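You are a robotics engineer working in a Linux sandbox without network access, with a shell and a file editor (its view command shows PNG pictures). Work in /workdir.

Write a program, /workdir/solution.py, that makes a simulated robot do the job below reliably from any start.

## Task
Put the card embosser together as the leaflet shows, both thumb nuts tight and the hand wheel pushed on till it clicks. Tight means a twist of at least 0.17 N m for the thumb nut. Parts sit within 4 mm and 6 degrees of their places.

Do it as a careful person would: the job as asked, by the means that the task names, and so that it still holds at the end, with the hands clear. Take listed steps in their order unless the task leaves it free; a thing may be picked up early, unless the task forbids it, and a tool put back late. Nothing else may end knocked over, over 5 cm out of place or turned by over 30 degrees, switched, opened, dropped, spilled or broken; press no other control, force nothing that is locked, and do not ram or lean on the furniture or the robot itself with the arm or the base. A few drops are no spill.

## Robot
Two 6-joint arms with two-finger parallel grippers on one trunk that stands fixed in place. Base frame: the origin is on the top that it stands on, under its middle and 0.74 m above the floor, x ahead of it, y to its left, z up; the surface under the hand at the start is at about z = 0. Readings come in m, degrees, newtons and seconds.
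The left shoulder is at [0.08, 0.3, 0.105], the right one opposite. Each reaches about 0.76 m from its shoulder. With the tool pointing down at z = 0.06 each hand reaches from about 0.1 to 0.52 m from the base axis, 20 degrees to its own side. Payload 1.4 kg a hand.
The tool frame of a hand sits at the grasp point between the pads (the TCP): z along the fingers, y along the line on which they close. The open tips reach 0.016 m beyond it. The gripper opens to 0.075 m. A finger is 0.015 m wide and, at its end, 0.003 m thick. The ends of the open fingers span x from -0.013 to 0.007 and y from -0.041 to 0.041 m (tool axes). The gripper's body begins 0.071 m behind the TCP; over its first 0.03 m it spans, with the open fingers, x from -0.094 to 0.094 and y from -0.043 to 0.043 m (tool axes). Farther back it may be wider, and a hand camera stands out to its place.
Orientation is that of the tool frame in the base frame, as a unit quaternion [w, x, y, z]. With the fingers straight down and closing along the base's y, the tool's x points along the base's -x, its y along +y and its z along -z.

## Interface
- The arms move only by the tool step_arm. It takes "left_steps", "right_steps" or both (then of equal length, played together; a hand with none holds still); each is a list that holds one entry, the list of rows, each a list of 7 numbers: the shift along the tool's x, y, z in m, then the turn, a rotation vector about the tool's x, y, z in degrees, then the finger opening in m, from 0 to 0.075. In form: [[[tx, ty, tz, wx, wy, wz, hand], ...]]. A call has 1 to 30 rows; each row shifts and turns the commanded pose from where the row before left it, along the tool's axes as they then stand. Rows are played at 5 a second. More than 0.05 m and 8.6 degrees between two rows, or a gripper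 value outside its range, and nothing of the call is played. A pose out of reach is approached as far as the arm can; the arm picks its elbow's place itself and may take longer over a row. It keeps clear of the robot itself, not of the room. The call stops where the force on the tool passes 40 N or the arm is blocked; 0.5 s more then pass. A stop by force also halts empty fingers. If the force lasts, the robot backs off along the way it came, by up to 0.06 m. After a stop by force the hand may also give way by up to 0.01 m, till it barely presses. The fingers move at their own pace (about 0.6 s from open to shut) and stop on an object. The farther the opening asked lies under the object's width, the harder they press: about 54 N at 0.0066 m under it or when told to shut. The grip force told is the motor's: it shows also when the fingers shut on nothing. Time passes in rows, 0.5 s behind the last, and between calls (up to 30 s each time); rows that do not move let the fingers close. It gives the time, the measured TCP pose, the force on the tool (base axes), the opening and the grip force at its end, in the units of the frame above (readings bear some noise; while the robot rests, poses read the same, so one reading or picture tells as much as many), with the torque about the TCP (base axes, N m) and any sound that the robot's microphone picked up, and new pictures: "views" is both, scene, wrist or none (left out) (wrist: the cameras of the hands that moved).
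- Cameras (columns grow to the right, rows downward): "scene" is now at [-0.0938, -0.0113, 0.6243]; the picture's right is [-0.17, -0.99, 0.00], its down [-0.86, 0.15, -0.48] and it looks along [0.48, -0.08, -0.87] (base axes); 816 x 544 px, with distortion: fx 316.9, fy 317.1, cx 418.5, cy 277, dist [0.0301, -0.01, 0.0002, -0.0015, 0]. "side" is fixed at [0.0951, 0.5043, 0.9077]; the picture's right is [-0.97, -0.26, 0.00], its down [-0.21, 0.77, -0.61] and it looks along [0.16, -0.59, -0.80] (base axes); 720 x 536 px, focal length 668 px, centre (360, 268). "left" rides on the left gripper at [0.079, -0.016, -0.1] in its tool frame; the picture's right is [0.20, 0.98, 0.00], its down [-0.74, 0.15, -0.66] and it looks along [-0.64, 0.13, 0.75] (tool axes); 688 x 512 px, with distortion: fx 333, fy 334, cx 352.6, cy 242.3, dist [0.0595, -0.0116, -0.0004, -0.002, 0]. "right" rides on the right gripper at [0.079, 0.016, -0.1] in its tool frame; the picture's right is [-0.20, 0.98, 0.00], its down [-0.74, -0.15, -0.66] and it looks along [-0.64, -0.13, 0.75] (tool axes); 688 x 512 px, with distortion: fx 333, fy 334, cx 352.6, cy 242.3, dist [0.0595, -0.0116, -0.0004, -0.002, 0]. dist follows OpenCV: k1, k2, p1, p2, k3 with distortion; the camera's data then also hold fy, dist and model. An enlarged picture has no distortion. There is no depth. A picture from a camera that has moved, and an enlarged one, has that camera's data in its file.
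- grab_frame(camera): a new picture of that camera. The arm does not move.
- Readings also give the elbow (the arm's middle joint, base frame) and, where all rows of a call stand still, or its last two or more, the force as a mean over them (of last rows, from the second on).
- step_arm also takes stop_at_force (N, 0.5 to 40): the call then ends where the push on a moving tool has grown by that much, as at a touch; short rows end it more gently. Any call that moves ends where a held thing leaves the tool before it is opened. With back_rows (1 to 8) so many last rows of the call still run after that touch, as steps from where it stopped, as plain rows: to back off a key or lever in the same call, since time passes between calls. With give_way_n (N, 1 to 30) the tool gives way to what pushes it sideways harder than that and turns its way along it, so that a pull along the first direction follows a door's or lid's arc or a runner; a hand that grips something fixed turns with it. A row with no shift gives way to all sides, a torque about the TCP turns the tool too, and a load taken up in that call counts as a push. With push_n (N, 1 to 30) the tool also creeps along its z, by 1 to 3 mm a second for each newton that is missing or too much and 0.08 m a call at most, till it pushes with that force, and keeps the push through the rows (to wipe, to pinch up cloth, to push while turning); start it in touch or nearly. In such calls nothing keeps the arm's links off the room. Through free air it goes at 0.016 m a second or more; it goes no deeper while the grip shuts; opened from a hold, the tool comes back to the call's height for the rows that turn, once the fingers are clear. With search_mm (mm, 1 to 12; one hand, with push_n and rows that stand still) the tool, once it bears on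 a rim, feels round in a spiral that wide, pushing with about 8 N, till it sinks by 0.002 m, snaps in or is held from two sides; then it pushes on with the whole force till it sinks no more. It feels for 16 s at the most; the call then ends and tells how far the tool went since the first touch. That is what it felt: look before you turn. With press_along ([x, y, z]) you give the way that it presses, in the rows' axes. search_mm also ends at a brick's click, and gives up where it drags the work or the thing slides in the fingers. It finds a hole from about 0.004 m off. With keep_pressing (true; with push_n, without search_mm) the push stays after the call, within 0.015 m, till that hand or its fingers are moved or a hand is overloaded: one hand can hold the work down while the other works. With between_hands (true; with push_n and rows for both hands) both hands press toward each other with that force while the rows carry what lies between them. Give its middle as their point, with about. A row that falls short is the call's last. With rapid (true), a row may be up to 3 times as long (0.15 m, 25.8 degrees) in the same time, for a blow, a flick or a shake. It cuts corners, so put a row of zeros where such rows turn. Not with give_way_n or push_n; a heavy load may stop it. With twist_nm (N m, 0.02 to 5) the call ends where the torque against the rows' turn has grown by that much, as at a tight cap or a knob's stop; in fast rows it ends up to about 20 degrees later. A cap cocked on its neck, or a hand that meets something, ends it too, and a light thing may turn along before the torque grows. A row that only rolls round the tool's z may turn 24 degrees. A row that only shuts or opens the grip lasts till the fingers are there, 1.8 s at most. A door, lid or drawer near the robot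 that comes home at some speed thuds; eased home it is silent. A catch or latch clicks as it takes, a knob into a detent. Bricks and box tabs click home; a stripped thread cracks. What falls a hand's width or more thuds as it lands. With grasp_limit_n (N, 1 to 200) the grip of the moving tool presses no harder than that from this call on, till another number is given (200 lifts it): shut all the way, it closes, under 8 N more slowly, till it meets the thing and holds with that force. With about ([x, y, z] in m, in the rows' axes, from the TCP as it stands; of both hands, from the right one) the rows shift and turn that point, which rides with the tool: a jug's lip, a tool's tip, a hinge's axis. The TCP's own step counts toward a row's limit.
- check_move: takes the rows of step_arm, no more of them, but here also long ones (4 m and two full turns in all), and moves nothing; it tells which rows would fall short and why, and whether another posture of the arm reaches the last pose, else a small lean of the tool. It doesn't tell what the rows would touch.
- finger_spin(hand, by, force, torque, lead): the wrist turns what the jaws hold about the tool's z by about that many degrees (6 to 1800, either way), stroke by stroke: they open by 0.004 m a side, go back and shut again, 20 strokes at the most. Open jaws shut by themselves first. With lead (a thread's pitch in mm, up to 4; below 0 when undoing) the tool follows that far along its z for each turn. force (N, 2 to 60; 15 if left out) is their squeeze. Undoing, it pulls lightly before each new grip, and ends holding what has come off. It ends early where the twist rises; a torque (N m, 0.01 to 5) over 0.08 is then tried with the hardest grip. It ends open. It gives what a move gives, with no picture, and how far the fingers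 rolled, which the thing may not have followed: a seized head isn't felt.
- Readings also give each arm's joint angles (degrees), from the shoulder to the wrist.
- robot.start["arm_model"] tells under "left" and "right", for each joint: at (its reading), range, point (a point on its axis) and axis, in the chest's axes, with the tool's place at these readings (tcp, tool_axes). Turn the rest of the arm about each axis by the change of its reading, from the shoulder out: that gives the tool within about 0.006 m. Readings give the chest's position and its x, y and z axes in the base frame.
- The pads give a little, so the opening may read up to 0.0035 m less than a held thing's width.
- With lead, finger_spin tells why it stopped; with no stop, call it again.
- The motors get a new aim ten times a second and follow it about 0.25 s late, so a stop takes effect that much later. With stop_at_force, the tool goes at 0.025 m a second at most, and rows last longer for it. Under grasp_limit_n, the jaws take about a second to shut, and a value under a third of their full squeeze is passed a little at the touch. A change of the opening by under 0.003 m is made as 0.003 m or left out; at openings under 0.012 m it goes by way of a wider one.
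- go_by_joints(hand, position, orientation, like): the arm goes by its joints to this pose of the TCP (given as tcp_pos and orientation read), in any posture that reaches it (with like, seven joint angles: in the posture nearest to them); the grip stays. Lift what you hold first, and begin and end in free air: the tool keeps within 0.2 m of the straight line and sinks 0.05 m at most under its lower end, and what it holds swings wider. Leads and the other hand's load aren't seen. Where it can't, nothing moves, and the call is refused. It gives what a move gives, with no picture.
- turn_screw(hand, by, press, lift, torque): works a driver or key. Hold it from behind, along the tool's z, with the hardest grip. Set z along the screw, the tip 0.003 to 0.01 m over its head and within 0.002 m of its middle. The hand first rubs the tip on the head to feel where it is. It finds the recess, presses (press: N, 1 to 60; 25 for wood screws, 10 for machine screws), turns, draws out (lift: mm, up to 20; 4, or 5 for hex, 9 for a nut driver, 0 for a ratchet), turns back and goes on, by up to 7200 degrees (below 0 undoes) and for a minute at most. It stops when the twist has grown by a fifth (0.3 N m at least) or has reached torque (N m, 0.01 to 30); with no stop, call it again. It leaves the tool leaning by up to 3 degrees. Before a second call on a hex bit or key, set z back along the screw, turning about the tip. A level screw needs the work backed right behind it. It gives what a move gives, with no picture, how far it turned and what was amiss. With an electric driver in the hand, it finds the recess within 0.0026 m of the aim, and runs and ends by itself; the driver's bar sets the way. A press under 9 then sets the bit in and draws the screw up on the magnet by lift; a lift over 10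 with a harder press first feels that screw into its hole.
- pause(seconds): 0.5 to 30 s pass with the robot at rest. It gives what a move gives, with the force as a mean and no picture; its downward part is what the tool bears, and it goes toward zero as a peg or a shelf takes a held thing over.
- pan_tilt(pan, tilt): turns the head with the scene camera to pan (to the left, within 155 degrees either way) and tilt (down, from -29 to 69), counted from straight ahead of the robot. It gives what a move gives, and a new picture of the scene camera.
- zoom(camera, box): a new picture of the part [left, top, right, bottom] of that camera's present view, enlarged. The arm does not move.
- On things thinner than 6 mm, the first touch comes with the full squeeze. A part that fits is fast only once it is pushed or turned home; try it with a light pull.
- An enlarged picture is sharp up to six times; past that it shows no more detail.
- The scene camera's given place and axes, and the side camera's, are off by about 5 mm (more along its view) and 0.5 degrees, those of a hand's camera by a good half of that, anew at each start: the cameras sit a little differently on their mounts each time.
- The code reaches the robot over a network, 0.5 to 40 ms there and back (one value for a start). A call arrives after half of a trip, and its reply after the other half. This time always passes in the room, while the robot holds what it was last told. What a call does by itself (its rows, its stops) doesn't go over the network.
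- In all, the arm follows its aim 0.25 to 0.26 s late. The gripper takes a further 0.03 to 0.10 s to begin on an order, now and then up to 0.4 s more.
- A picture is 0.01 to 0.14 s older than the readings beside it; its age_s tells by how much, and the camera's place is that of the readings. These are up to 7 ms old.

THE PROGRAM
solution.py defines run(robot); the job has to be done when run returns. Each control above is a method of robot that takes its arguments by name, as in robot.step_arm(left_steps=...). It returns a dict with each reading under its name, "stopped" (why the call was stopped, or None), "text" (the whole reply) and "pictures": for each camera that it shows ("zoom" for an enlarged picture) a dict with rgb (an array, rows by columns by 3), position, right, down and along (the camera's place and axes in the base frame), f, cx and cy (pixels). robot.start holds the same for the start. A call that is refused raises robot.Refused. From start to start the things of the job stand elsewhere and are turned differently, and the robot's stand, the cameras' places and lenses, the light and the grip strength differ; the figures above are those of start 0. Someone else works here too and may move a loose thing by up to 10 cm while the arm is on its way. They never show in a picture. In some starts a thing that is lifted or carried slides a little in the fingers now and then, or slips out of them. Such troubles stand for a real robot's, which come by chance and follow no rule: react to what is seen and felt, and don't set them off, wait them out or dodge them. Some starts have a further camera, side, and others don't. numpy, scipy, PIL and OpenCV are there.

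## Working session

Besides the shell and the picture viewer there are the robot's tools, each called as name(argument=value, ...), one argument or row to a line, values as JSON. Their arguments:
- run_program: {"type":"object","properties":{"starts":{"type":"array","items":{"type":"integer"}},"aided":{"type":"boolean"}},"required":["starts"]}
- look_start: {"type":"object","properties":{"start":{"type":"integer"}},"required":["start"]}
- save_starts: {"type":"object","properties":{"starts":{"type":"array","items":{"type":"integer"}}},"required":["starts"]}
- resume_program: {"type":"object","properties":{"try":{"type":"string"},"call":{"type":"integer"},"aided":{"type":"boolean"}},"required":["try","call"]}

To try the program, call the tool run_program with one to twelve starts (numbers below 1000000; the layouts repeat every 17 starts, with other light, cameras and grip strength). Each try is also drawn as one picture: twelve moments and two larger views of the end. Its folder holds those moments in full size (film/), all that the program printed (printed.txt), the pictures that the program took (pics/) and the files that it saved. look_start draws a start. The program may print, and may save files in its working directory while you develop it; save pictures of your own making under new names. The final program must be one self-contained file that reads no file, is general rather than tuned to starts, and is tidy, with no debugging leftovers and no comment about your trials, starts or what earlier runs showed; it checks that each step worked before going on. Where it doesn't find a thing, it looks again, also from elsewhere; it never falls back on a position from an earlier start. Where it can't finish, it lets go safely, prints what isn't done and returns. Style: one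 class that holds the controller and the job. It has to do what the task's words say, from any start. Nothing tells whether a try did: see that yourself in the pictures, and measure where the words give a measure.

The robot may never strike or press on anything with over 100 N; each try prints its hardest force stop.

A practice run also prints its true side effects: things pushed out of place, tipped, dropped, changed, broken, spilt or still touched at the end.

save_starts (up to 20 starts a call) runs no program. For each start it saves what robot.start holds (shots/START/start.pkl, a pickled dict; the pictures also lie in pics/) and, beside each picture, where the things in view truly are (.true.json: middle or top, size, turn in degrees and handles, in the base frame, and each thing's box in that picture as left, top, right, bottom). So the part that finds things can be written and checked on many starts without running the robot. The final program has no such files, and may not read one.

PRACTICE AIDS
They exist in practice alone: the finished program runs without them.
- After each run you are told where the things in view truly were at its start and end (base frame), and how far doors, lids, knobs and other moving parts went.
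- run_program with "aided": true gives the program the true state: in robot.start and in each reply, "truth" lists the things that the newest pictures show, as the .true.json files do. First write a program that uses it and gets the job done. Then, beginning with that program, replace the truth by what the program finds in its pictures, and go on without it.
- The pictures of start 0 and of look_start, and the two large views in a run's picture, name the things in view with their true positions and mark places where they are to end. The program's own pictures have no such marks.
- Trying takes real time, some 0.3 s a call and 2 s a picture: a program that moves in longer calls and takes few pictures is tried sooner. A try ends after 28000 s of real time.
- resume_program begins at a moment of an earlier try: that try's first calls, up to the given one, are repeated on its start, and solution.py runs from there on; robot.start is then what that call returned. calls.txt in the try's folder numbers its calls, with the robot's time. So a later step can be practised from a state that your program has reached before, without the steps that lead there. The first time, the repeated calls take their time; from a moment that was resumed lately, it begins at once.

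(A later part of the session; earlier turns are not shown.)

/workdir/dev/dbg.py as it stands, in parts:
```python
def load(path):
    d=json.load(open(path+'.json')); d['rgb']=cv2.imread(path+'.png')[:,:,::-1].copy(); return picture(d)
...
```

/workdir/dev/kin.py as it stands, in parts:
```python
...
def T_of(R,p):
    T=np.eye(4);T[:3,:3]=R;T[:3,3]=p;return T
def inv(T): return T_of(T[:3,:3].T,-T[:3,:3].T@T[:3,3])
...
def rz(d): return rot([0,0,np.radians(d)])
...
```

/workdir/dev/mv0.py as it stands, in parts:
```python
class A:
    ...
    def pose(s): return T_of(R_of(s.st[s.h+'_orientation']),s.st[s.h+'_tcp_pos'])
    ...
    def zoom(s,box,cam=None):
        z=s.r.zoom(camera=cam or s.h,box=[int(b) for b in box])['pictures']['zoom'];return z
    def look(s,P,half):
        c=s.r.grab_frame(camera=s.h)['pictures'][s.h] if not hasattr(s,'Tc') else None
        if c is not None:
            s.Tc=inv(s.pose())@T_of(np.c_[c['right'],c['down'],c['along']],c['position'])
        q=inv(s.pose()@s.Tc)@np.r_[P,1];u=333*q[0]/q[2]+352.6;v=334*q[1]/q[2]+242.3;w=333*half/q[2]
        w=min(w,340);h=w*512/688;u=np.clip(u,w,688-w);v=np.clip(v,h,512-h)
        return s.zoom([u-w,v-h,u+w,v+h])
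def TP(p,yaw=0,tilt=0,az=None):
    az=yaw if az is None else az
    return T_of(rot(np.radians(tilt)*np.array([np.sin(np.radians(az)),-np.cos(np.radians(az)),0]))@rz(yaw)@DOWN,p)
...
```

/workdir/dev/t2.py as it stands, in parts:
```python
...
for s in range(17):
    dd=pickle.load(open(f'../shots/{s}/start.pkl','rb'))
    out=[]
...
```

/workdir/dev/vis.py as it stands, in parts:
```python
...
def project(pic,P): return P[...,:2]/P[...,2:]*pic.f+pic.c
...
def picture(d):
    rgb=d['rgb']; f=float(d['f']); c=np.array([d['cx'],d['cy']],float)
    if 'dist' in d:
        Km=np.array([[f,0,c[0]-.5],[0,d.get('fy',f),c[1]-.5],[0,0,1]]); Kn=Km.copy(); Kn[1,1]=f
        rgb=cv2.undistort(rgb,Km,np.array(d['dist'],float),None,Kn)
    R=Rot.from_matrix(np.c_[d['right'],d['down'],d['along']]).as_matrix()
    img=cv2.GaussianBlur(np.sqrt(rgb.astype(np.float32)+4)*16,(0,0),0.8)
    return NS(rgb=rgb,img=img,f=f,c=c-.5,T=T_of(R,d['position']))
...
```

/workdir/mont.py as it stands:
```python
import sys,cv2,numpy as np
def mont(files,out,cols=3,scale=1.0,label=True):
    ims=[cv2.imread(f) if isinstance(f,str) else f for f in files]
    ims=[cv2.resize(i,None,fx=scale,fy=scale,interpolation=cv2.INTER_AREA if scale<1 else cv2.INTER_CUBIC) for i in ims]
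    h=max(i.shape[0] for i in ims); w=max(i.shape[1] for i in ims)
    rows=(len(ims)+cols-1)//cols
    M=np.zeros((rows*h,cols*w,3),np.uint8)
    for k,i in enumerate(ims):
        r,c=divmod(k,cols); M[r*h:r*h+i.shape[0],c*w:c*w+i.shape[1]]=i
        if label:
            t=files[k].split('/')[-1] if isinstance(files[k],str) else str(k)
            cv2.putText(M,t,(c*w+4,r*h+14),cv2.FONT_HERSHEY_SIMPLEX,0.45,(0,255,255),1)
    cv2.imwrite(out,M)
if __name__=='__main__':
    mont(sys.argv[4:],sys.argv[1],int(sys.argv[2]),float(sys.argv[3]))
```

run_program(
  starts=[2],
)

```text
start 2: the program ran to its end; ended at 23 s after 49 calls; force stops 0; side effects: none; picture: runs/008_start2/film.png
truly, at the start (base frame, m): rubber roller middle [0.351, -0.272, 0.022], turned -173.0 degrees; fluted roller middle [0.415, -0.273, 0.022], turned -173.0 degrees; bearing block middle [0.229, -0.305, 0.016], turned -83.0 degrees; pressure block middle [0.182, -0.311, 0.015], turned -83.0 degrees; bearing block middle [0.235, -0.349, 0.016], turned -83.0 degrees; pressure block middle [0.188, -0.355, 0.015], turned -83.0 degrees; bridge plate middle [0.28, -0.246, 0.018], turned -83.0 degrees; feed table middle [0.187, -0.228, 0.03], turned -83.0 degrees; thumb nut middle [0.243, -0.395, 0.013], turned -83.0 degrees; thumb nut middle [0.193, -0.401, 0.013], turned -83.0 degrees; hand wheel middle [0.296, -0.373, 0.032], turned 7.0 degrees; parts board middle [0.303, -0.283, 0.007], turned -83.0 degrees; leaflet middle [0.584, -0.22, 0.133], turned -90.0 degrees; tie ribbon middle [0.314, 0.155, 0.001]; leaflet middle [0.584, 0.21, 0.133], turned -90.0 degrees; leaflet middle [0.584, 0.64, 0.133], turned -90.0 degrees
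truly, at the end (base frame, m): rubber roller middle [0.351, -0.272, 0.022], turned -173.0 degrees; fluted roller middle [0.415, -0.273, 0.022], turned -173.0 degrees; bearing block middle [0.229, -0.305, 0.016], turned -83.0 degrees; pressure block middle [0.182, -0.311, 0.015], turned -83.0 degrees; bearing block middle [0.235, -0.349, 0.016], turned -83.0 degrees; pressure block middle [0.188, -0.355, 0.015], turned -83.0 degrees; bridge plate middle [0.28, -0.246, 0.018], turned -83.0 degrees; feed table middle [0.187, -0.228, 0.03], turned -83.0 degrees; thumb nut middle [0.243, -0.395, 0.013], turned -83.0 degrees; thumb nut middle [0.193, -0.401, 0.013], turned -83.0 degrees; hand wheel middle [0.296, -0.373, 0.032], turned 7.0 degrees; parts board middle [0.303, -0.283, 0.007], turned -83.0 degrees; leaflet middle [0.584, 0.64, 0.133], turned -90.0 degrees; tie ribbon middle [0.314, 0.155, 0.001]; leaflet middle [0.584, 0.21, 0.133], turned -90.0 degrees; leaflet middle [0.584, -0.22, 0.133], turned -90.0 degrees
 m and 1.0 degrees; no clear posture reaches the last po
0.183 0 31 right hand would fall short: row 1 (row 1: the arm would meet the robot's body; short by 0.04 m and 1.0 degrees; no clear posture reaches the last pos
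0.183 10 27 right hand would fall short: row 1 (row 1: the arm would meet the robot's body; short by 0.054 m and 3.0 degrees; no clear posture reaches the last po
0.183 20 21 right hand would fall short: row 1 (row 1: the arm would meet the robot's body; short by 0.067 m and 6.0 degrees; no clear posture reaches the last po
0.2 -30 17 every row is in reach
0.2 -20 22 every row is in reach
0.2 -10 27 right hand would fall short: row 1 (row 1: the arm would meet the robot's body; short by 0.007 m and 0.0 degrees; no clear posture reaches the last po
0.2 0 32 right hand would fall short: row 1 (row 1: the arm would meet the robot's body; short by 0.023 m and 1.0 degrees; no clear posture reaches the last po
0.2 10 29 right hand would fall short: row 1 (row 1: the arm would meet the robot's body; short by 0.04 m and 2.0 degrees; no clear posture reaches the last pos
0.2 20 23 right hand would fall short: row 1 (row 1: the arm would meet the robot's body; short by 0.053 m and 5.0 degrees; no clear posture reaches the last po
0.22 -30 15 every row is in reach
0.22 -20 22 every row is in reach
0.22 -10 28 every row is in reach
0.22 0 34 right hand would fall short: row 1 (row 1: the arm would meet the robot's body; short by 0.004 m and 0.0 degrees; no clear posture reaches the last po
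0.22 10 32 right hand would fall short: row 1 (row 1: the arm would meet the robot's body; short by 0.022 m and 1.0 degrees; no clear posture reaches the last po
0.22 20 25 right hand would fall short: row 1 (row 1: the arm would meet the robot's body; short by 0.037 m and 4.0 degrees; no clear posture reaches the last po
0.24 -30 14 every row is in reach
0.24 -20 21 every row is in reach
0.24 -10 28 every row is in reach
0.24 0 34 every row is in reach
0.24 10 35 right hand would fall short: row 1 (row 1: the arm would meet the robot's body; short by 0.004 m and 0.0 degrees; no clear posture reaches the last po
0.24 20 28 right hand would fall short: row 1 (row 1: the arm would meet the robot's body; short by 0.021 m and 3.0 degrees; no clear posture reaches the last po
0.26 -30 12 every row is in reach
0.26 -20 19 every row is in reach
0.26 -10 27 every row is in reach
0.26 0 35 every row is in reach
0.26 10 39 every row is in reach
0.26 20 31 every row is in reach
```

```bash
cd /workdir/runs/008*/; head -3 printed.txt | cut -c1-900; cd pics;  python3 ../../../mont.py ../../../v/m.png 3 0.75 $(ls *zoom*png)
```

```text
{'stopped': None, 'text': "right hand would fall short: row 1 (row 1: the arm would meet the robot's body; short by 0.04 m and 1.0 degrees; no clear posture reaches the last pose from here; it does with the tool turned by [-24.0, 19.0, 0.0] degrees about the base axes)", 'right hand would fall short': "row 1 (row 1: the arm would meet the robot's body; short by 0.04 m and 1.0 degrees; no clear posture reaches the last pose from here; it does with the tool turned by [-24.0, 19.0, 0.0] degrees about the base axes)", 'pictures': {}}
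0.183 -30 18 every row is in reach
0.183 -20 22 every row is in reach
```

View /workdir/v/m.png

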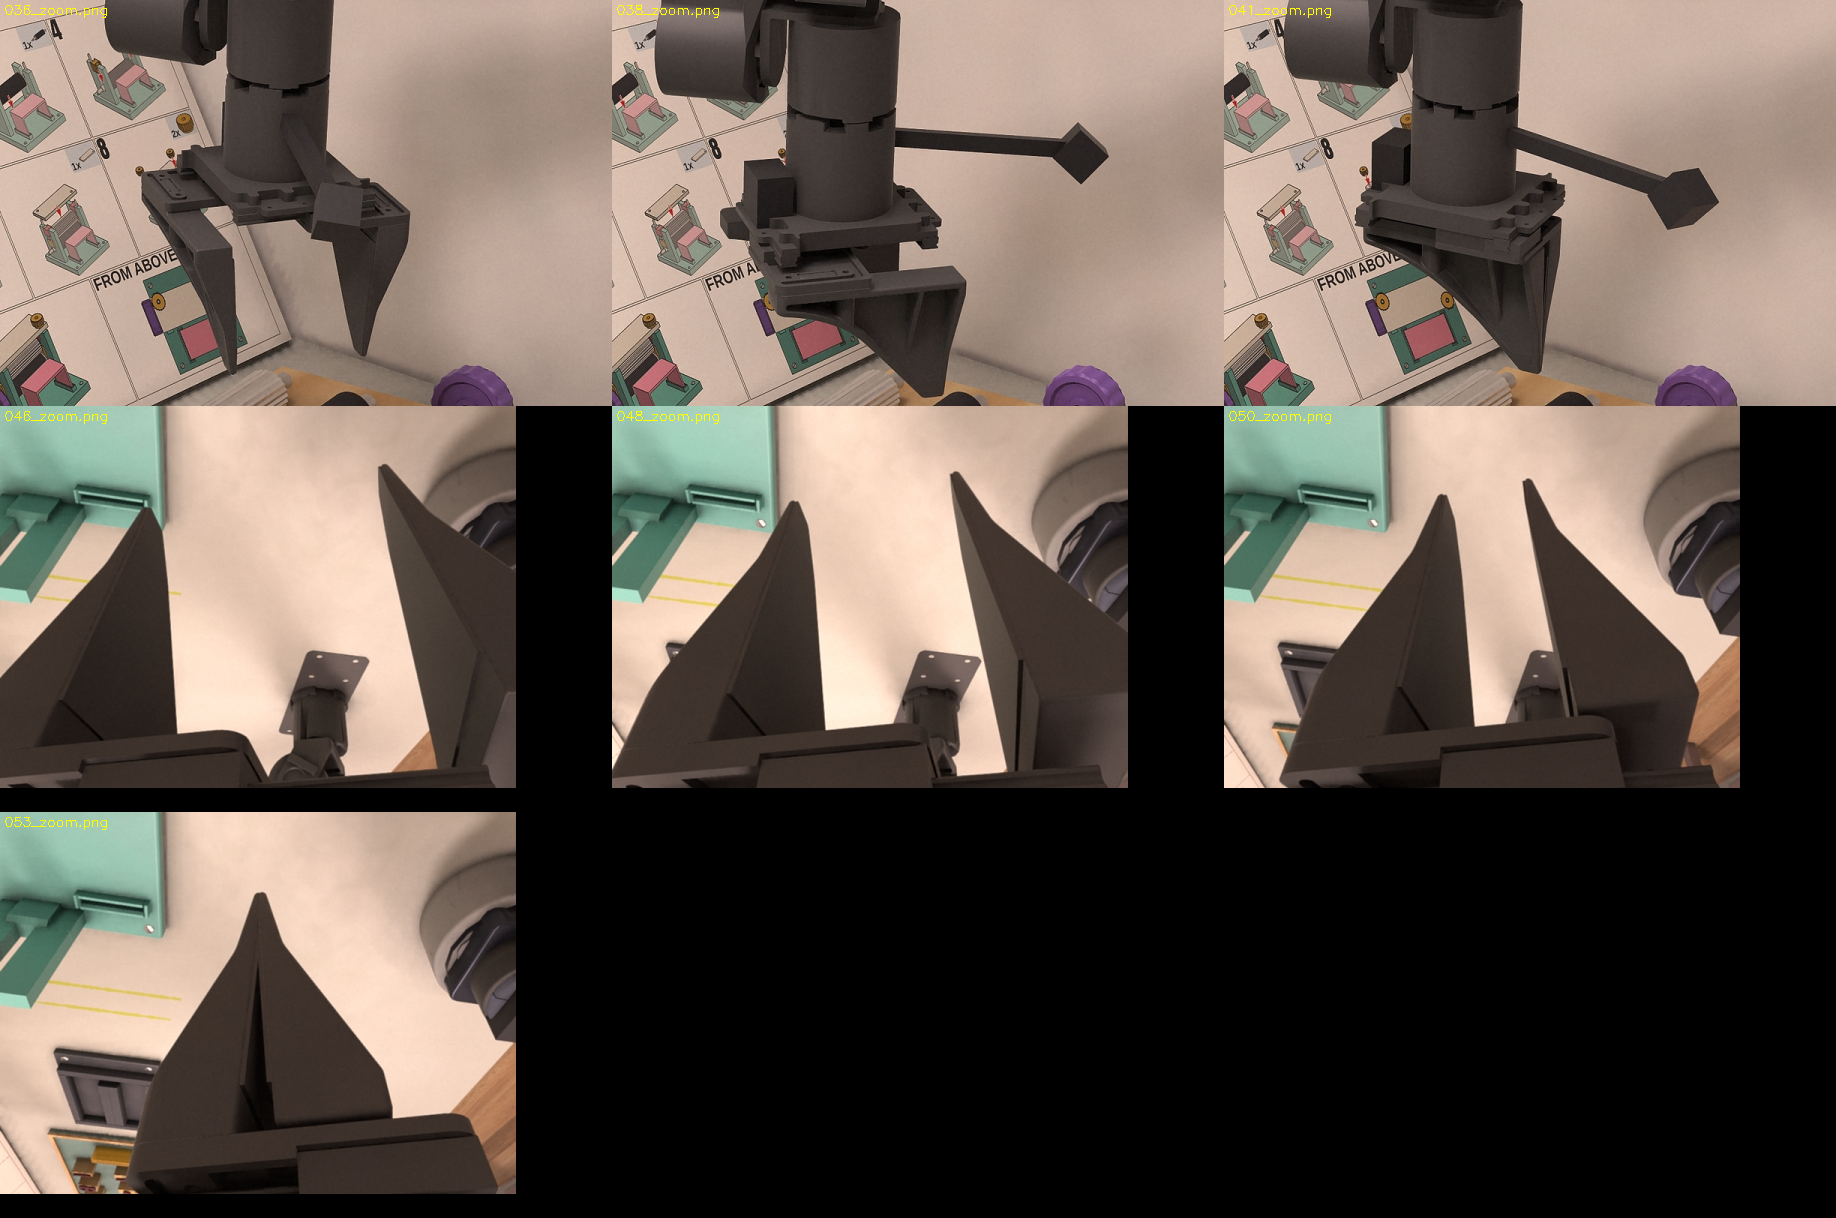

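```bash
cd /workdir/dev; cat > t8.py <<'E'
for f in ['kin','vis','dbg']: exec(open(f+'.py').read())
from scipy.optimize import least_squares
L=pickle.load(open('../runs/008_start2/log.pkl','rb'))
obs={'tipO+':[(387,465-406),(957-612,472-406),(1531-1224,479-406),(265,893-812)],
'kneeO+':[(428,511-406),(994-612,520-406),(1559-1224,529-406),(284,944-812)],
'baseO+':[None,(1117-612,629-406),(1686-1224,655-406),(384,1072-812)],
'base2O+':[None,None,(1698-1224,693-406),(392,1110-812)],
'tipI+':[(379,468-406),(951-612,475-406),(1523-1224,482-406),None],
'tipO-':[(143,508-406),(791-612,502-406),(1439-1224,496-406),(255,894-812)],
'kneeO-':[(112,567-406),(761-612,561-406),(1412-1224,556-406),(237,948-812)],
'baseO-':[None,(655-612,685-406),(1327-1224,661-406),(161,1067-812)],
'tipfar-':[(162,531-406),(808-612,526-406),(1455-1224,521-406),None],
'inner+':[(478,654-406),(1020-612,660-406),(1564-1224,668-406),None],
}
ops=[0.075,0.05,0.025,0.0];pics=[picture(L[o][0]) for o in ops]
Tc=np.mean([inv(L[o][1])@p.T for o,p in zip(ops,pics)],0);print(Tc,[L[o][2] for o in ops])
for n,uv in obs.items():
    s=1 if n[-1]=='+' else -1
    def res(P): return np.concatenate([project(p,xf(inv(Tc),P*MM+[0,s*L[o][2]/2,0]))-np.array(u)/.75 for o,p,u in zip(ops,pics,uv) if u])
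    r=least_squares(res,np.zeros(3));print(n,r.x.round(1),np.abs(r.fun).max().round(1))
# side view b : project onto finger's plane
p=picture(L['b'][0]);T=inv(L['b'][1])@p.T
def onplane(u,v,y):
    d=T[:3,:3]@np.r_[(np.array([u,v])-p.c)/p.f,1];return (T[:3,3]+d*(y-T[1,3])/d[1])*1e3
print(T[:3,3])
for n,u,v,y in [('tip+x',942,395,.04),('tip-x',921,394,.04),('k',946,358,.043),('b+x',965,284,.06),('top+x',960,267,.06),('mid-x',832,317,.045),('b-x',779,305,.06),('rail',779,285,.06),('body-x',745,240,.043),('body+x',940,225,.0),('cam',1081,154,.016),('cam',1108,156,.016),('cam',1081,184,.016),('motor',690,95,0)]: print(n,onplane((u-612)/.75,v/.75,y).round(1))
E
python3 t8.py
```

```text
[[-0.2025 -0.7374 -0.6443  0.0786]
 [ 0.9793 -0.1523 -0.1334  0.0163]
 [ 0.0002 -0.658   0.753  -0.1003]
 [ 0.      0.      0.      1.    ]] [0.075, 0.0499, 0.0251, 0.0]
tipO+ [11.8  2.6  9.5] 2.1
kneeO+ [ 10.8   7.9 -15.5] 3.1
baseO+ [  0.7  27.3 -49.6] 18.3
base2O+ [ 15.2  23.8 -67.3] 1.8
tipI+ [10.2  0.6 11.2] 0.7
tipO- [12.1 -1.   9.1] 1.3
kneeO- [  9.1  -6.8 -14.4] 5.9
baseO- [ 17.8 -16.2 -56. ] 11.7
tipfar- [-0.2  0.4 11.6] 1.1
inner+ [ 10.    4.1 -56.8] 1.6
[-0.34    0.9041 -0.4202]
tip+x [ 3.6 40.  27.4]
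tip-x [-8.6 40.  25.2]
k [ 4.  43.   4.1]
b+x [  6.3  60.  -45.3]
top+x [  3.2  60.  -55.2]
mid-x [-61.2  45.  -28.6]
b-x [-94.3  60.  -45.5]
rail [-94.3  60.  -56.4]
body-x [-107.2   43.   -75.7]
body+x [ 14.8   0.  -55.4]
cam [ 89.1  16.  -94.6]
cam [105.3  16.  -91.9]
cam [ 90.2  16.  -77.2]
motor [-124.1    0.  -140.9]
```

```bash
cd /workdir/dev; cat > t9.py <<'E'
for f in ['kin','vis','dbg']: exec(open(f+'.py').read())
ims=[]
for s in (0,2,13,14):
  for cam in ['scene']:
    p=picture(pickle.load(open(f'../shots/{s}/start.pkl','rb'))['pictures'][cam])
    X,Y=np.meshgrid(np.arange(0.65,-0.1,-0.0015),np.arange(0.2,-0.6,-0.0015),indexing='ij')
    uv=project(p,xf(inv(p.T),np.dstack([X,Y,0*X]))).astype(np.float32)
    im=cv2.remap(p.rgb[:,:,::-1],uv[...,0],uv[...,1],cv2.INTER_LINEAR).copy()
    for y in np.arange(-0.5,0.2,0.1): u=int((0.2-y)/0.0015);cv2.line(im,(u,0),(u,500),(0,255,255));cv2.putText(im,'%.1f'%y,(u,495),0,0.4,(0,255,255))
    for x in np.arange(0,0.65,0.1): v=int((0.65-x)/0.0015);cv2.line(im,(0,v),(600,v),(0,255,255));cv2.putText(im,'%.1f'%x,(0,v),0,0.4,(0,255,255))
    ims.append(im)
mont(ims,'../v/m.png',4,0.9)
E
python3 t9.py
```

```text
(no output)
```

View /workdir/v/m.png

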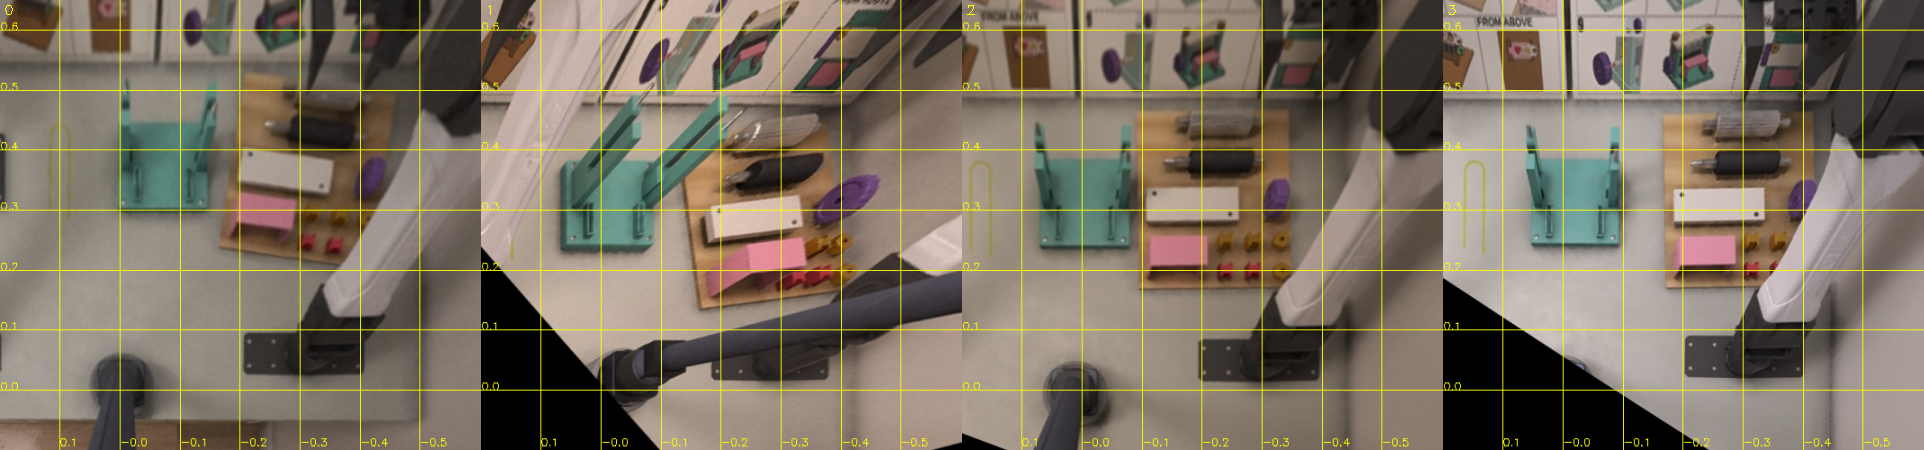

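```bash
cd /workdir/dev; cat > e5.py <<'E'
def run(robot):
    a=A(robot);out={};tr={}
    for t in robot.start['truth']: tr.setdefault(t['name'],[]).append(t)
    out['truth']=tr
    F=np.array([0.372,-0.063,0]) if tr['leaflet'][0]['centre'][0]>0.6 else np.array([0.322,-0.013,0])
    B=np.array(tr['parts board'][0]['centre'])*[1,1,0];by=tr['parts board'][0]['yaw']+90;Rb=rz(by)
    def keep(n,p): out[n]=(p,{k:v for k,v in a.st.items() if k!='pictures'})
    def go(n,T,**kw):
        a.go(T,hold=2,views='wrist',**kw);keep(n,a.st['pictures']['right'])
    a.go(TP([0.36,-0.29,0.165],0,8))
    go('s1',TP([0.31,-0.32,0.16],-80,3,0))
    a.Tc=inv(a.pose())@T_of(np.c_[tuple(out['s1'][0][k] for k in('right','down','along'))],out['s1'][0]['position'])
    go('s2',TP([0.31,-0.19,0.165],-75,6,25))
    go('f1',TP(F+[-0.02,-0.02,0.185],-65,14,35))
    go('f2',TP(F+[-0.0,0.0,0.18],10,20,35))
    go('f3',TP(F+[-0.02,0.02,0.175],90,20,70))
    a.go(TP([0.2,-0.1,0.18],100,5,50),hold=2)
    for op in (0.075,0.025):
        a.go(a.cmd,op=op,hold=4);keep(op,a.zoom([150,130,520,405]))
    a.go(TP(B+Rb@[0.08,0.04,0.14],by+85,10,70),op=0.075)
    go('r1',TP(B+Rb@[0.08,0.04,0.09],by+85,10,70))
    go('r2',TP(B+Rb@[0.11,0.0,0.10],by,0))
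    go('b1',TP(B+Rb@[-0.06,0.09,0.10],by+70,10,70))
    go('w1',TP(B+Rb@[-0.02,-0.075,0.10],by-60,10));keep('w1z',a.look(B+Rb@[-0.017,-0.09,0.03],0.045))
    go('k1',TP(B+Rb@[-0.085,-0.05,0.085],by-50,0));keep('k1z',a.look(B+Rb@[-0.095,-0.055,0.015],0.075))
    pickle.dump(out,open('log.pkl','wb'))
E
cat kin.py mv0.py e5.py | sed 's/^        print(.go.*$/        if "reach" in s.st["text"] or s.st["stopped"]: print(T[:3,3],[l for l in s.st["text"].split("\\n") if "reach" in l],s.st["stopped"])/' > ../solution.py
```

```text
(no output)
```

run_program(
  starts=[0,1,2,3,5,6,7,13],
  aided=true,
)

```text
start 0: the program ran to its end; ended at 35 s after 19 calls; force stops 0; side effects: none; picture: runs/009_start0/film.png
truly, at the start (base frame, m): rubber roller middle [0.409, -0.305, 0.022], turned 172.0 degrees; fluted roller middle [0.47, -0.324, 0.022], turned 172.0 degrees; bearing block middle [0.282, -0.304, 0.016], turned -98.0 degrees; pressure block middle [0.236, -0.297, 0.015], turned -98.0 degrees; bearing block middle [0.276, -0.348, 0.016], turned -98.0 degrees; pressure block middle [0.229, -0.341, 0.015], turned -98.0 degrees; bridge plate middle [0.347, -0.261, 0.018], turned -98.0 degrees; feed table middle [0.263, -0.218, 0.03], turned -98.0 degrees; thumb nut middle [0.271, -0.394, 0.013], turned -98.0 degrees; thumb nut middle [0.222, -0.387, 0.013], turned -98.0 degrees; hand wheel middle [0.329, -0.387, 0.032], turned -8.0 degrees; parts board middle [0.359, -0.303, 0.007], turned -98.0 degrees; tie ribbon middle [0.364, 0.105, 0.001]; leaflet middle [0.634, -0.27, 0.133], turned -90.0 degrees; leaflet middle [0.634, 0.16, 0.133], turned -90.0 degrees; leaflet middle [0.634, 0.59, 0.133], turned -90.0 degrees
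truly, at the end (base frame, m): rubber roller middle [0.409, -0.305, 0.022], turned 172.0 degrees; fluted roller middle [0.47, -0.324, 0.022], turned 172.0 degrees; bearing block middle [0.282, -0.304, 0.016], turned -98.0 degrees; pressure block middle [0.236, -0.297, 0.015], turned -98.0 degrees; bearing block middle [0.276, -0.348, 0.016], turned -98.0 degrees; pressure block middle [0.229, -0.341, 0.015], turned -98.0 degrees; bridge plate middle [0.347, -0.261, 0.018], turned -98.0 degrees; feed table middle [0.263, -0.218, 0.03], turned -98.0 degrees; thumb nut middle [0.271, -0.394, 0.013], turned -98.0 degrees; thumb nut middle [0.222, -0.387, 0.013], turned -98.0 degrees; hand wheel middle [0.329, -0.387, 0.032], turned -8.0 degrees; parts board middle [0.359, -0.303, 0.007], turned -98.0 degrees; tie ribbon middle [0.364, 0.105, 0.001]; leaflet middle [0.634, 0.16, 0.133], turned -90.0 degrees; leaflet middle [0.634, -0.27, 0.133], turned -90.0 degrees; leaflet middle [0.634, 0.59, 0.133], turned -90.0 degrees

start 1: the program ran to its end; ended at 35 s after 19 calls; force stops 0; side effects: none; picture: runs/009_start1/film.png
truly, at the start (base frame, m): rubber roller middle [0.406, -0.261, 0.022], turned -179.0 degrees; fluted roller middle [0.469, -0.27, 0.022], turned -179.0 degrees; bearing block middle [0.281, -0.28, 0.016], turned -89.0 degrees; pressure block middle [0.234, -0.281, 0.015], turned -89.0 degrees; bearing block middle [0.281, -0.325, 0.016], turned -89.0 degrees; pressure block middle [0.234, -0.326, 0.015], turned -89.0 degrees; bridge plate middle [0.338, -0.227, 0.018], turned -89.0 degrees; feed table middle [0.247, -0.199, 0.03], turned -89.0 degrees; thumb nut middle [0.284, -0.371, 0.013], turned -89.0 degrees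; thumb nut middle [0.234, -0.372, 0.013], turned -89.0 degrees; hand wheel middle [0.34, -0.355, 0.032], turned 1.0 degrees; parts board middle [0.356, -0.267, 0.007], turned -89.0 degrees; tie ribbon middle [0.364, 0.105, 0.001]; leaflet middle [0.634, -0.27, 0.133], turned -90.0 degrees; leaflet middle [0.634, 0.16, 0.133], turned -90.0 degrees; leaflet middle [0.634, 0.59, 0.133], turned -90.0 degrees
truly, at the end (base frame, m): rubber roller middle [0.406, -0.261, 0.022], turned -179.0 degrees; fluted roller middle [0.469, -0.27, 0.022], turned -179.0 degrees; bearing block middle [0.281, -0.28, 0.016], turned -89.0 degrees; pressure block middle [0.234, -0.281, 0.015], turned -89.0 degrees; bearing block middle [0.281, -0.325, 0.016], turned -89.0 degrees; pressure block middle [0.234, -0.326, 0.015], turned -89.0 degrees; bridge plate middle [0.338, -0.227, 0.018], turned -89.0 degrees; feed table middle [0.247, -0.199, 0.03], turned -89.0 degrees; thumb nut middle [0.284, -0.371, 0.013], turned -89.0 degrees; thumb nut middle [0.234, -0.372, 0.013], turned -89.0 degrees; hand wheel middle [0.34, -0.355, 0.032], turned 1.0 degrees; parts board middle [0.356, -0.267, 0.007], turned -89.0 degrees; tie ribbon middle [0.364, 0.105, 0.001]; leaflet middle [0.634, 0.16, 0.133], turned -90.0 degrees; leaflet middle [0.634, -0.27, 0.133], turned -90.0 degrees; leaflet middle [0.634, 0.59, 0.133], turned -90.0 degrees

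start 2: the program ran to its end; ended at 35 s after 19 calls; force stops 0; side effects: none; picture: runs/009_start2/film.png
truly, at the start (base frame, m): rubber roller middle [0.351, -0.272, 0.022], turned -173.0 degrees; fluted roller middle [0.415, -0.273, 0.022], turned -173.0 degrees; bearing block middle [0.229, -0.305, 0.016], turned -83.0 degrees; pressure block middle [0.182, -0.311, 0.015], turned -83.0 degrees; bearing block middle [0.235, -0.349, 0.016], turned -83.0 degrees; pressure block middle [0.188, -0.355, 0.015], turned -83.0 degrees; bridge plate middle [0.28, -0.246, 0.018], turned -83.0 degrees; feed table middle [0.187, -0.228, 0.03], turned -83.0 degrees; thumb nut middle [0.243, -0.395, 0.013], turned -83.0 degrees; thumb nut middle [0.193, -0.401, 0.013], turned -83.0 degrees; hand wheel middle [0.296, -0.373, 0.032], turned 7.0 degrees; parts board middle [0.303, -0.283, 0.007], turned -83.0 degrees; leaflet middle [0.584, -0.22, 0.133], turned -90.0 degrees; tie ribbon middle [0.314, 0.155, 0.001]; leaflet middle [0.584, 0.21, 0.133], turned -90.0 degrees; leaflet middle [0.584, 0.64, 0.133], turned -90.0 degrees
truly, at the end (base frame, m): rubber roller middle [0.351, -0.272, 0.022], turned -173.0 degrees; fluted roller middle [0.415, -0.273, 0.022], turned -173.0 degrees; bearing block middle [0.229, -0.305, 0.016], turned -83.0 degrees; pressure block middle [0.182, -0.311, 0.015], turned -83.0 degrees; bearing block middle [0.235, -0.349, 0.016], turned -83.0 degrees; pressure block middle [0.188, -0.355, 0.015], turned -83.0 degrees; bridge plate middle [0.28, -0.246, 0.018], turned -83.0 degrees; feed table middle [0.187, -0.228, 0.03], turned -83.0 degrees; thumb nut middle [0.243, -0.395, 0.013], turned -83.0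 degrees; thumb nut middle [0.193, -0.401, 0.013], turned -83.0 degrees; hand wheel middle [0.296, -0.373, 0.032], turned 7.0 degrees; parts board middle [0.303, -0.283, 0.007], turned -83.0 degrees; tie ribbon middle [0.314, 0.155, 0.001]; leaflet middle [0.584, 0.21, 0.133], turned -90.0 degrees; leaflet middle [0.584, -0.22, 0.133], turned -90.0 degrees; leaflet middle [0.584, 0.64, 0.133], turned -90.0 degrees

start 3: the program ran to its end; ended at 35 s after 19 calls; force stops 0; side effects: none; picture: runs/009_start3/film.png
truly, at the start (base frame, m): rubber roller middle [0.395, -0.267, 0.022], turned -170.0 degrees; fluted roller middle [0.459, -0.266, 0.022], turned -170.0 degrees; bearing block middle [0.275, -0.305, 0.016], turned -80.0 degrees; pressure block middle [0.228, -0.313, 0.015], turned -80.0 degrees; bearing block middle [0.282, -0.349, 0.016], turned -80.0 degrees; pressure block middle [0.236, -0.357, 0.015], turned -80.0 degrees; bridge plate middle [0.323, -0.244, 0.018], turned -80.0 degrees; feed table middle [0.229, -0.229, 0.03], turned -80.0 degrees; thumb nut middle [0.292, -0.394, 0.013], turned -80.0 degrees; thumb nut middle [0.243, -0.403, 0.013], turned -80.0 degrees; hand wheel middle [0.345, -0.37, 0.032], turned 10.0 degrees; parts board middle [0.348, -0.28, 0.007], turned -80.0 degrees; tie ribbon middle [0.364, 0.105, 0.001]; leaflet middle [0.634, -0.27, 0.133], turned -90.0 degrees; leaflet middle [0.634, 0.16, 0.133], turned -90.0 degrees; leaflet middle [0.634, 0.59, 0.133], turned -90.0 degrees
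truly, at the end (base frame, m): rubber roller middle [0.395, -0.267, 0.022], turned -170.0 degrees; fluted roller middle [0.459, -0.266, 0.022], turned -170.0 degrees; bearing block middle [0.275, -0.305, 0.016], turned -80.0 degrees; pressure block middle [0.228, -0.313, 0.015], turned -80.0 degrees; bearing block middle [0.282, -0.349, 0.016], turned -80.0 degrees; pressure block middle [0.236, -0.357, 0.015], turned -80.0 degrees; bridge plate middle [0.323, -0.244, 0.018], turned -80.0 degrees; feed table middle [0.229, -0.229, 0.03], turned -80.0 degrees; thumb nut middle [0.292, -0.394, 0.013], turned -80.0 degrees; thumb nut middle [0.243, -0.403, 0.013], turned -80.0 degrees; hand wheel middle [0.345, -0.37, 0.032], turned 10.0 degrees; parts board middle [0.348, -0.28, 0.007], turned -80.0 degrees; tie ribbon middle [0.364, 0.105, 0.001]; leaflet middle [0.634, 0.16, 0.133], turned -90.0 degrees; leaflet middle [0.634, -0.27, 0.133], turned -90.0 degrees; leaflet middle [0.634, 0.59, 0.133], turned -90.0 degrees

start 5: the program ran to its end; ended at 35 s after 19 calls; force stops 0; side effects: none; picture: runs/009_start5/film.png
truly, at the start (base frame, m): rubber roller middle [0.361, -0.277, 0.022], turned 178.0 degrees; fluted roller middle [0.424, -0.288, 0.022], turned 178.0 degrees; bearing block middle [0.236, -0.29, 0.016], turned -92.0 degrees; pressure block middle [0.189, -0.288, 0.015], turned -92.0 degrees; bearing block middle [0.234, -0.335, 0.016], turned -92.0 degrees; pressure block middle [0.188, -0.333, 0.015], turned -92.0 degrees; bridge plate middle [0.295, -0.24, 0.018], turned -92.0 degrees; feed table middle [0.206, -0.207, 0.03], turned -92.0 degrees; thumb nut middle [0.235, -0.381, 0.013], turned -92.0 degrees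; thumb nut middle [0.185, -0.379, 0.013], turned -92.0 degrees; hand wheel middle [0.292, -0.368, 0.032], turned -2.0 degrees; parts board middle [0.312, -0.28, 0.007], turned -92.0 degrees; leaflet middle [0.584, -0.22, 0.133], turned -90.0 degrees; tie ribbon middle [0.314, 0.155, 0.001]; leaflet middle [0.584, 0.21, 0.133], turned -90.0 degrees; leaflet middle [0.584, 0.64, 0.133], turned -90.0 degrees
truly, at the end (base frame, m): rubber roller middle [0.361, -0.277, 0.022], turned 178.0 degrees; fluted roller middle [0.424, -0.288, 0.022], turned 178.0 degrees; bearing block middle [0.236, -0.29, 0.016], turned -92.0 degrees; pressure block middle [0.189, -0.288, 0.015], turned -92.0 degrees; bearing block middle [0.234, -0.335, 0.016], turned -92.0 degrees; pressure block middle [0.188, -0.333, 0.015], turned -92.0 degrees; bridge plate middle [0.295, -0.24, 0.018], turned -92.0 degrees; feed table middle [0.206, -0.207, 0.03], turned -92.0 degrees; thumb nut middle [0.235, -0.381, 0.013], turned -92.0 degrees; thumb nut middle [0.185, -0.379, 0.013], turned -92.0 degrees; hand wheel middle [0.292, -0.368, 0.032], turned -2.0 degrees; parts board middle [0.312, -0.28, 0.007], turned -92.0 degrees; tie ribbon middle [0.314, 0.155, 0.001]; leaflet middle [0.584, 0.21, 0.133], turned -90.0 degrees; leaflet middle [0.584, -0.22, 0.133], turned -90.0 degrees; leaflet middle [0.584, 0.64, 0.133], turned -90.0 degrees

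start 6: the program ran to its end; ended at 35 s after 19 calls; force stops 0; side effects: none; picture: runs/009_start6/film.png
truly, at the start (base frame, m): rubber roller middle [0.409, -0.317, 0.022], turned 175.0 degrees; fluted roller middle [0.471, -0.332, 0.022], turned 175.0 degrees; bearing block middle [0.283, -0.322, 0.016], turned -95.0 degrees; pressure block middle [0.236, -0.318, 0.015], turned -95.0 degrees; bearing block middle [0.279, -0.367, 0.016], turned -95.0 degrees; pressure block middle [0.232, -0.363, 0.015], turned -95.0 degrees; bridge plate middle [0.346, -0.276, 0.018], turned -95.0 degrees; feed table middle [0.259, -0.237, 0.03], turned -95.0 degrees; thumb nut middle [0.277, -0.413, 0.013], turned -95.0 degrees; thumb nut middle [0.227, -0.408, 0.013], turned -95.0 degrees; hand wheel middle [0.334, -0.403, 0.032], turned -5.0 degrees; parts board middle [0.36, -0.317, 0.007], turned -95.0 degrees; tie ribbon middle [0.364, 0.105, 0.001]; leaflet middle [0.634, -0.27, 0.133], turned -90.0 degrees; leaflet middle [0.634, 0.16, 0.133], turned -90.0 degrees; leaflet middle [0.634, 0.59, 0.133], turned -90.0 degrees
truly, at the end (base frame, m): rubber roller middle [0.409, -0.317, 0.022], turned 175.0 degrees; fluted roller middle [0.471, -0.332, 0.022], turned 175.0 degrees; bearing block middle [0.283, -0.322, 0.016], turned -95.0 degrees; pressure block middle [0.236, -0.318, 0.015], turned -95.0 degrees; bearing block middle [0.279, -0.367, 0.016], turned -95.0 degrees; pressure block middle [0.232, -0.363, 0.015], turned -95.0 degrees; bridge plate middle [0.346, -0.276, 0.018], turned -95.0 degrees; feed table middle [0.259, -0.237, 0.03], turned -95.0 degrees; thumb nut middle [0.277, -0.413, 0.013], turned -95.0 degrees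; thumb nut middle [0.227, -0.408, 0.013], turned -95.0 degrees; hand wheel middle [0.334, -0.403, 0.032], turned -5.0 degrees; parts board middle [0.36, -0.317, 0.007], turned -95.0 degrees; tie ribbon middle [0.364, 0.105, 0.001]; leaflet middle [0.634, 0.16, 0.133], turned -90.0 degrees; leaflet middle [0.634, -0.27, 0.133], turned -90.0 degrees; leaflet middle [0.634, 0.59, 0.133], turned -90.0 degrees

start 7: the program ran to its end; ended at 35 s after 19 calls; force stops 0; side effects: none; picture: runs/009_start7/film.png
truly, at the start (base frame, m): rubber roller middle [0.406, -0.272, 0.022], turned -170.0 degrees; fluted roller middle [0.469, -0.271, 0.022], turned -170.0 degrees; pressure block middle [0.239, -0.318, 0.015], turned -80.0 degrees; bearing block middle [0.293, -0.355, 0.016], turned -80.0 degrees; pressure block middle [0.247, -0.363, 0.015], turned -80.0 degrees; bridge plate middle [0.333, -0.249, 0.018], turned -80.0 degrees; feed table middle [0.24, -0.235, 0.03], turned -80.0 degrees; thumb nut middle [0.303, -0.4, 0.013], turned -80.0 degrees; thumb nut middle [0.253, -0.408, 0.013], turned -80.0 degrees; hand wheel middle [0.355, -0.375, 0.032], turned 10.0 degrees; parts board middle [0.358, -0.285, 0.007], turned -80.0 degrees; tie ribbon middle [0.364, 0.105, 0.001]; leaflet middle [0.634, -0.27, 0.133], turned -90.0 degrees; leaflet middle [0.634, 0.16, 0.133], turned -90.0 degrees; leaflet middle [0.634, 0.59, 0.133], turned -90.0 degrees
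truly, at the end (base frame, m): rubber roller middle [0.406, -0.272, 0.022], turned -170.0 degrees; fluted roller middle [0.469, -0.271, 0.022], turned -170.0 degrees; bearing block middle [0.285, -0.31, 0.016], turned -80.0 degrees; pressure block middle [0.239, -0.318, 0.015], turned -80.0 degrees; bearing block middle [0.293, -0.355, 0.016], turned -80.0 degrees; pressure block middle [0.247, -0.363, 0.015], turned -80.0 degrees; bridge plate middle [0.333, -0.249, 0.018], turned -80.0 degrees; feed table middle [0.24, -0.235, 0.03], turned -80.0 degrees; thumb nut middle [0.303, -0.4, 0.013], turned -80.0 degrees; thumb nut middle [0.253, -0.408, 0.013], turned -80.0 degrees; hand wheel middle [0.355, -0.375, 0.032], turned 10.0 degrees; parts board middle [0.358, -0.285, 0.007], turned -80.0 degrees; tie ribbon middle [0.364, 0.105, 0.001]; leaflet middle [0.634, 0.16, 0.133], turned -90.0 degrees; leaflet middle [0.634, -0.27, 0.133], turned -90.0 degrees; leaflet middle [0.634, 0.59, 0.133], turned -90.0 degrees

start 13: the program ran to its end; ended at 35 s after 19 calls; force stops 0; side effects: none; picture: runs/009_start13/film.png
truly, at the start (base frame, m): rubber roller middle [0.371, -0.221, 0.022], turned -179.0 degrees; fluted roller middle [0.434, -0.23, 0.022], turned -179.0 degrees; bearing block middle [0.246, -0.239, 0.016], turned -89.0 degrees; pressure block middle [0.199, -0.24, 0.015], turned -89.0 degrees; bearing block middle [0.247, -0.284, 0.016], turned -89.0 degrees; pressure block middle [0.2, -0.285, 0.015], turned -89.0 degrees; bridge plate middle [0.304, -0.187, 0.018], turned -89.0 degrees; feed table middle [0.213, -0.158, 0.03], turned -89.0 degrees; thumb nut middle [0.249, -0.33, 0.013], turned -89.0 degrees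; thumb nut middle [0.199, -0.331, 0.013], turned -89.0 degrees; hand wheel middle [0.305, -0.315, 0.032], turned 1.0 degrees; parts board middle [0.322, -0.226, 0.007], turned -89.0 degrees; leaflet middle [0.584, -0.22, 0.133], turned -90.0 degrees; tie ribbon middle [0.314, 0.155, 0.001]; leaflet middle [0.584, 0.21, 0.133], turned -90.0 degrees; leaflet middle [0.584, 0.64, 0.133], turned -90.0 degrees
truly, at the end (base frame, m): rubber roller middle [0.371, -0.221, 0.022], turned -179.0 degrees; fluted roller middle [0.434, -0.23, 0.022], turned -179.0 degrees; bearing block middle [0.246, -0.239, 0.016], turned -89.0 degrees; pressure block middle [0.199, -0.24, 0.015], turned -89.0 degrees; bearing block middle [0.247, -0.284, 0.016], turned -89.0 degrees; pressure block middle [0.2, -0.285, 0.015], turned -89.0 degrees; bridge plate middle [0.304, -0.187, 0.018], turned -89.0 degrees; feed table middle [0.213, -0.158, 0.03], turned -89.0 degrees; thumb nut middle [0.249, -0.33, 0.013], turned -89.0 degrees; thumb nut middle [0.199, -0.331, 0.013], turned -89.0 degrees; hand wheel middle [0.305, -0.315, 0.032], turned 1.0 degrees; parts board middle [0.322, -0.226, 0.007], turned -89.0 degrees; tie ribbon middle [0.314, 0.155, 0.001]; leaflet middle [0.584, 0.21, 0.133], turned -90.0 degrees; leaflet middle [0.584, -0.22, 0.133], turned -90.0 degrees; leaflet middle [0.584, 0.64, 0.133], turned -90.0 degrees
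```

```bash
cd /workdir/dev; cat > t10.py <<'E'
for f in ['kin','vis','dbg']: exec(open(f+'.py').read())
L=pickle.load(open('../runs/009_start3/log.pkl','rb'))
ks=['s1','s2','f3','r1','r2','b1','w1z','k1z',0.075]
mont([L[k][0]['rgb'][:,:,::-1].copy() for k in ks],'../v/m.png',3,0.75)
E
python3 t10.py
```

```text
(no output)
```

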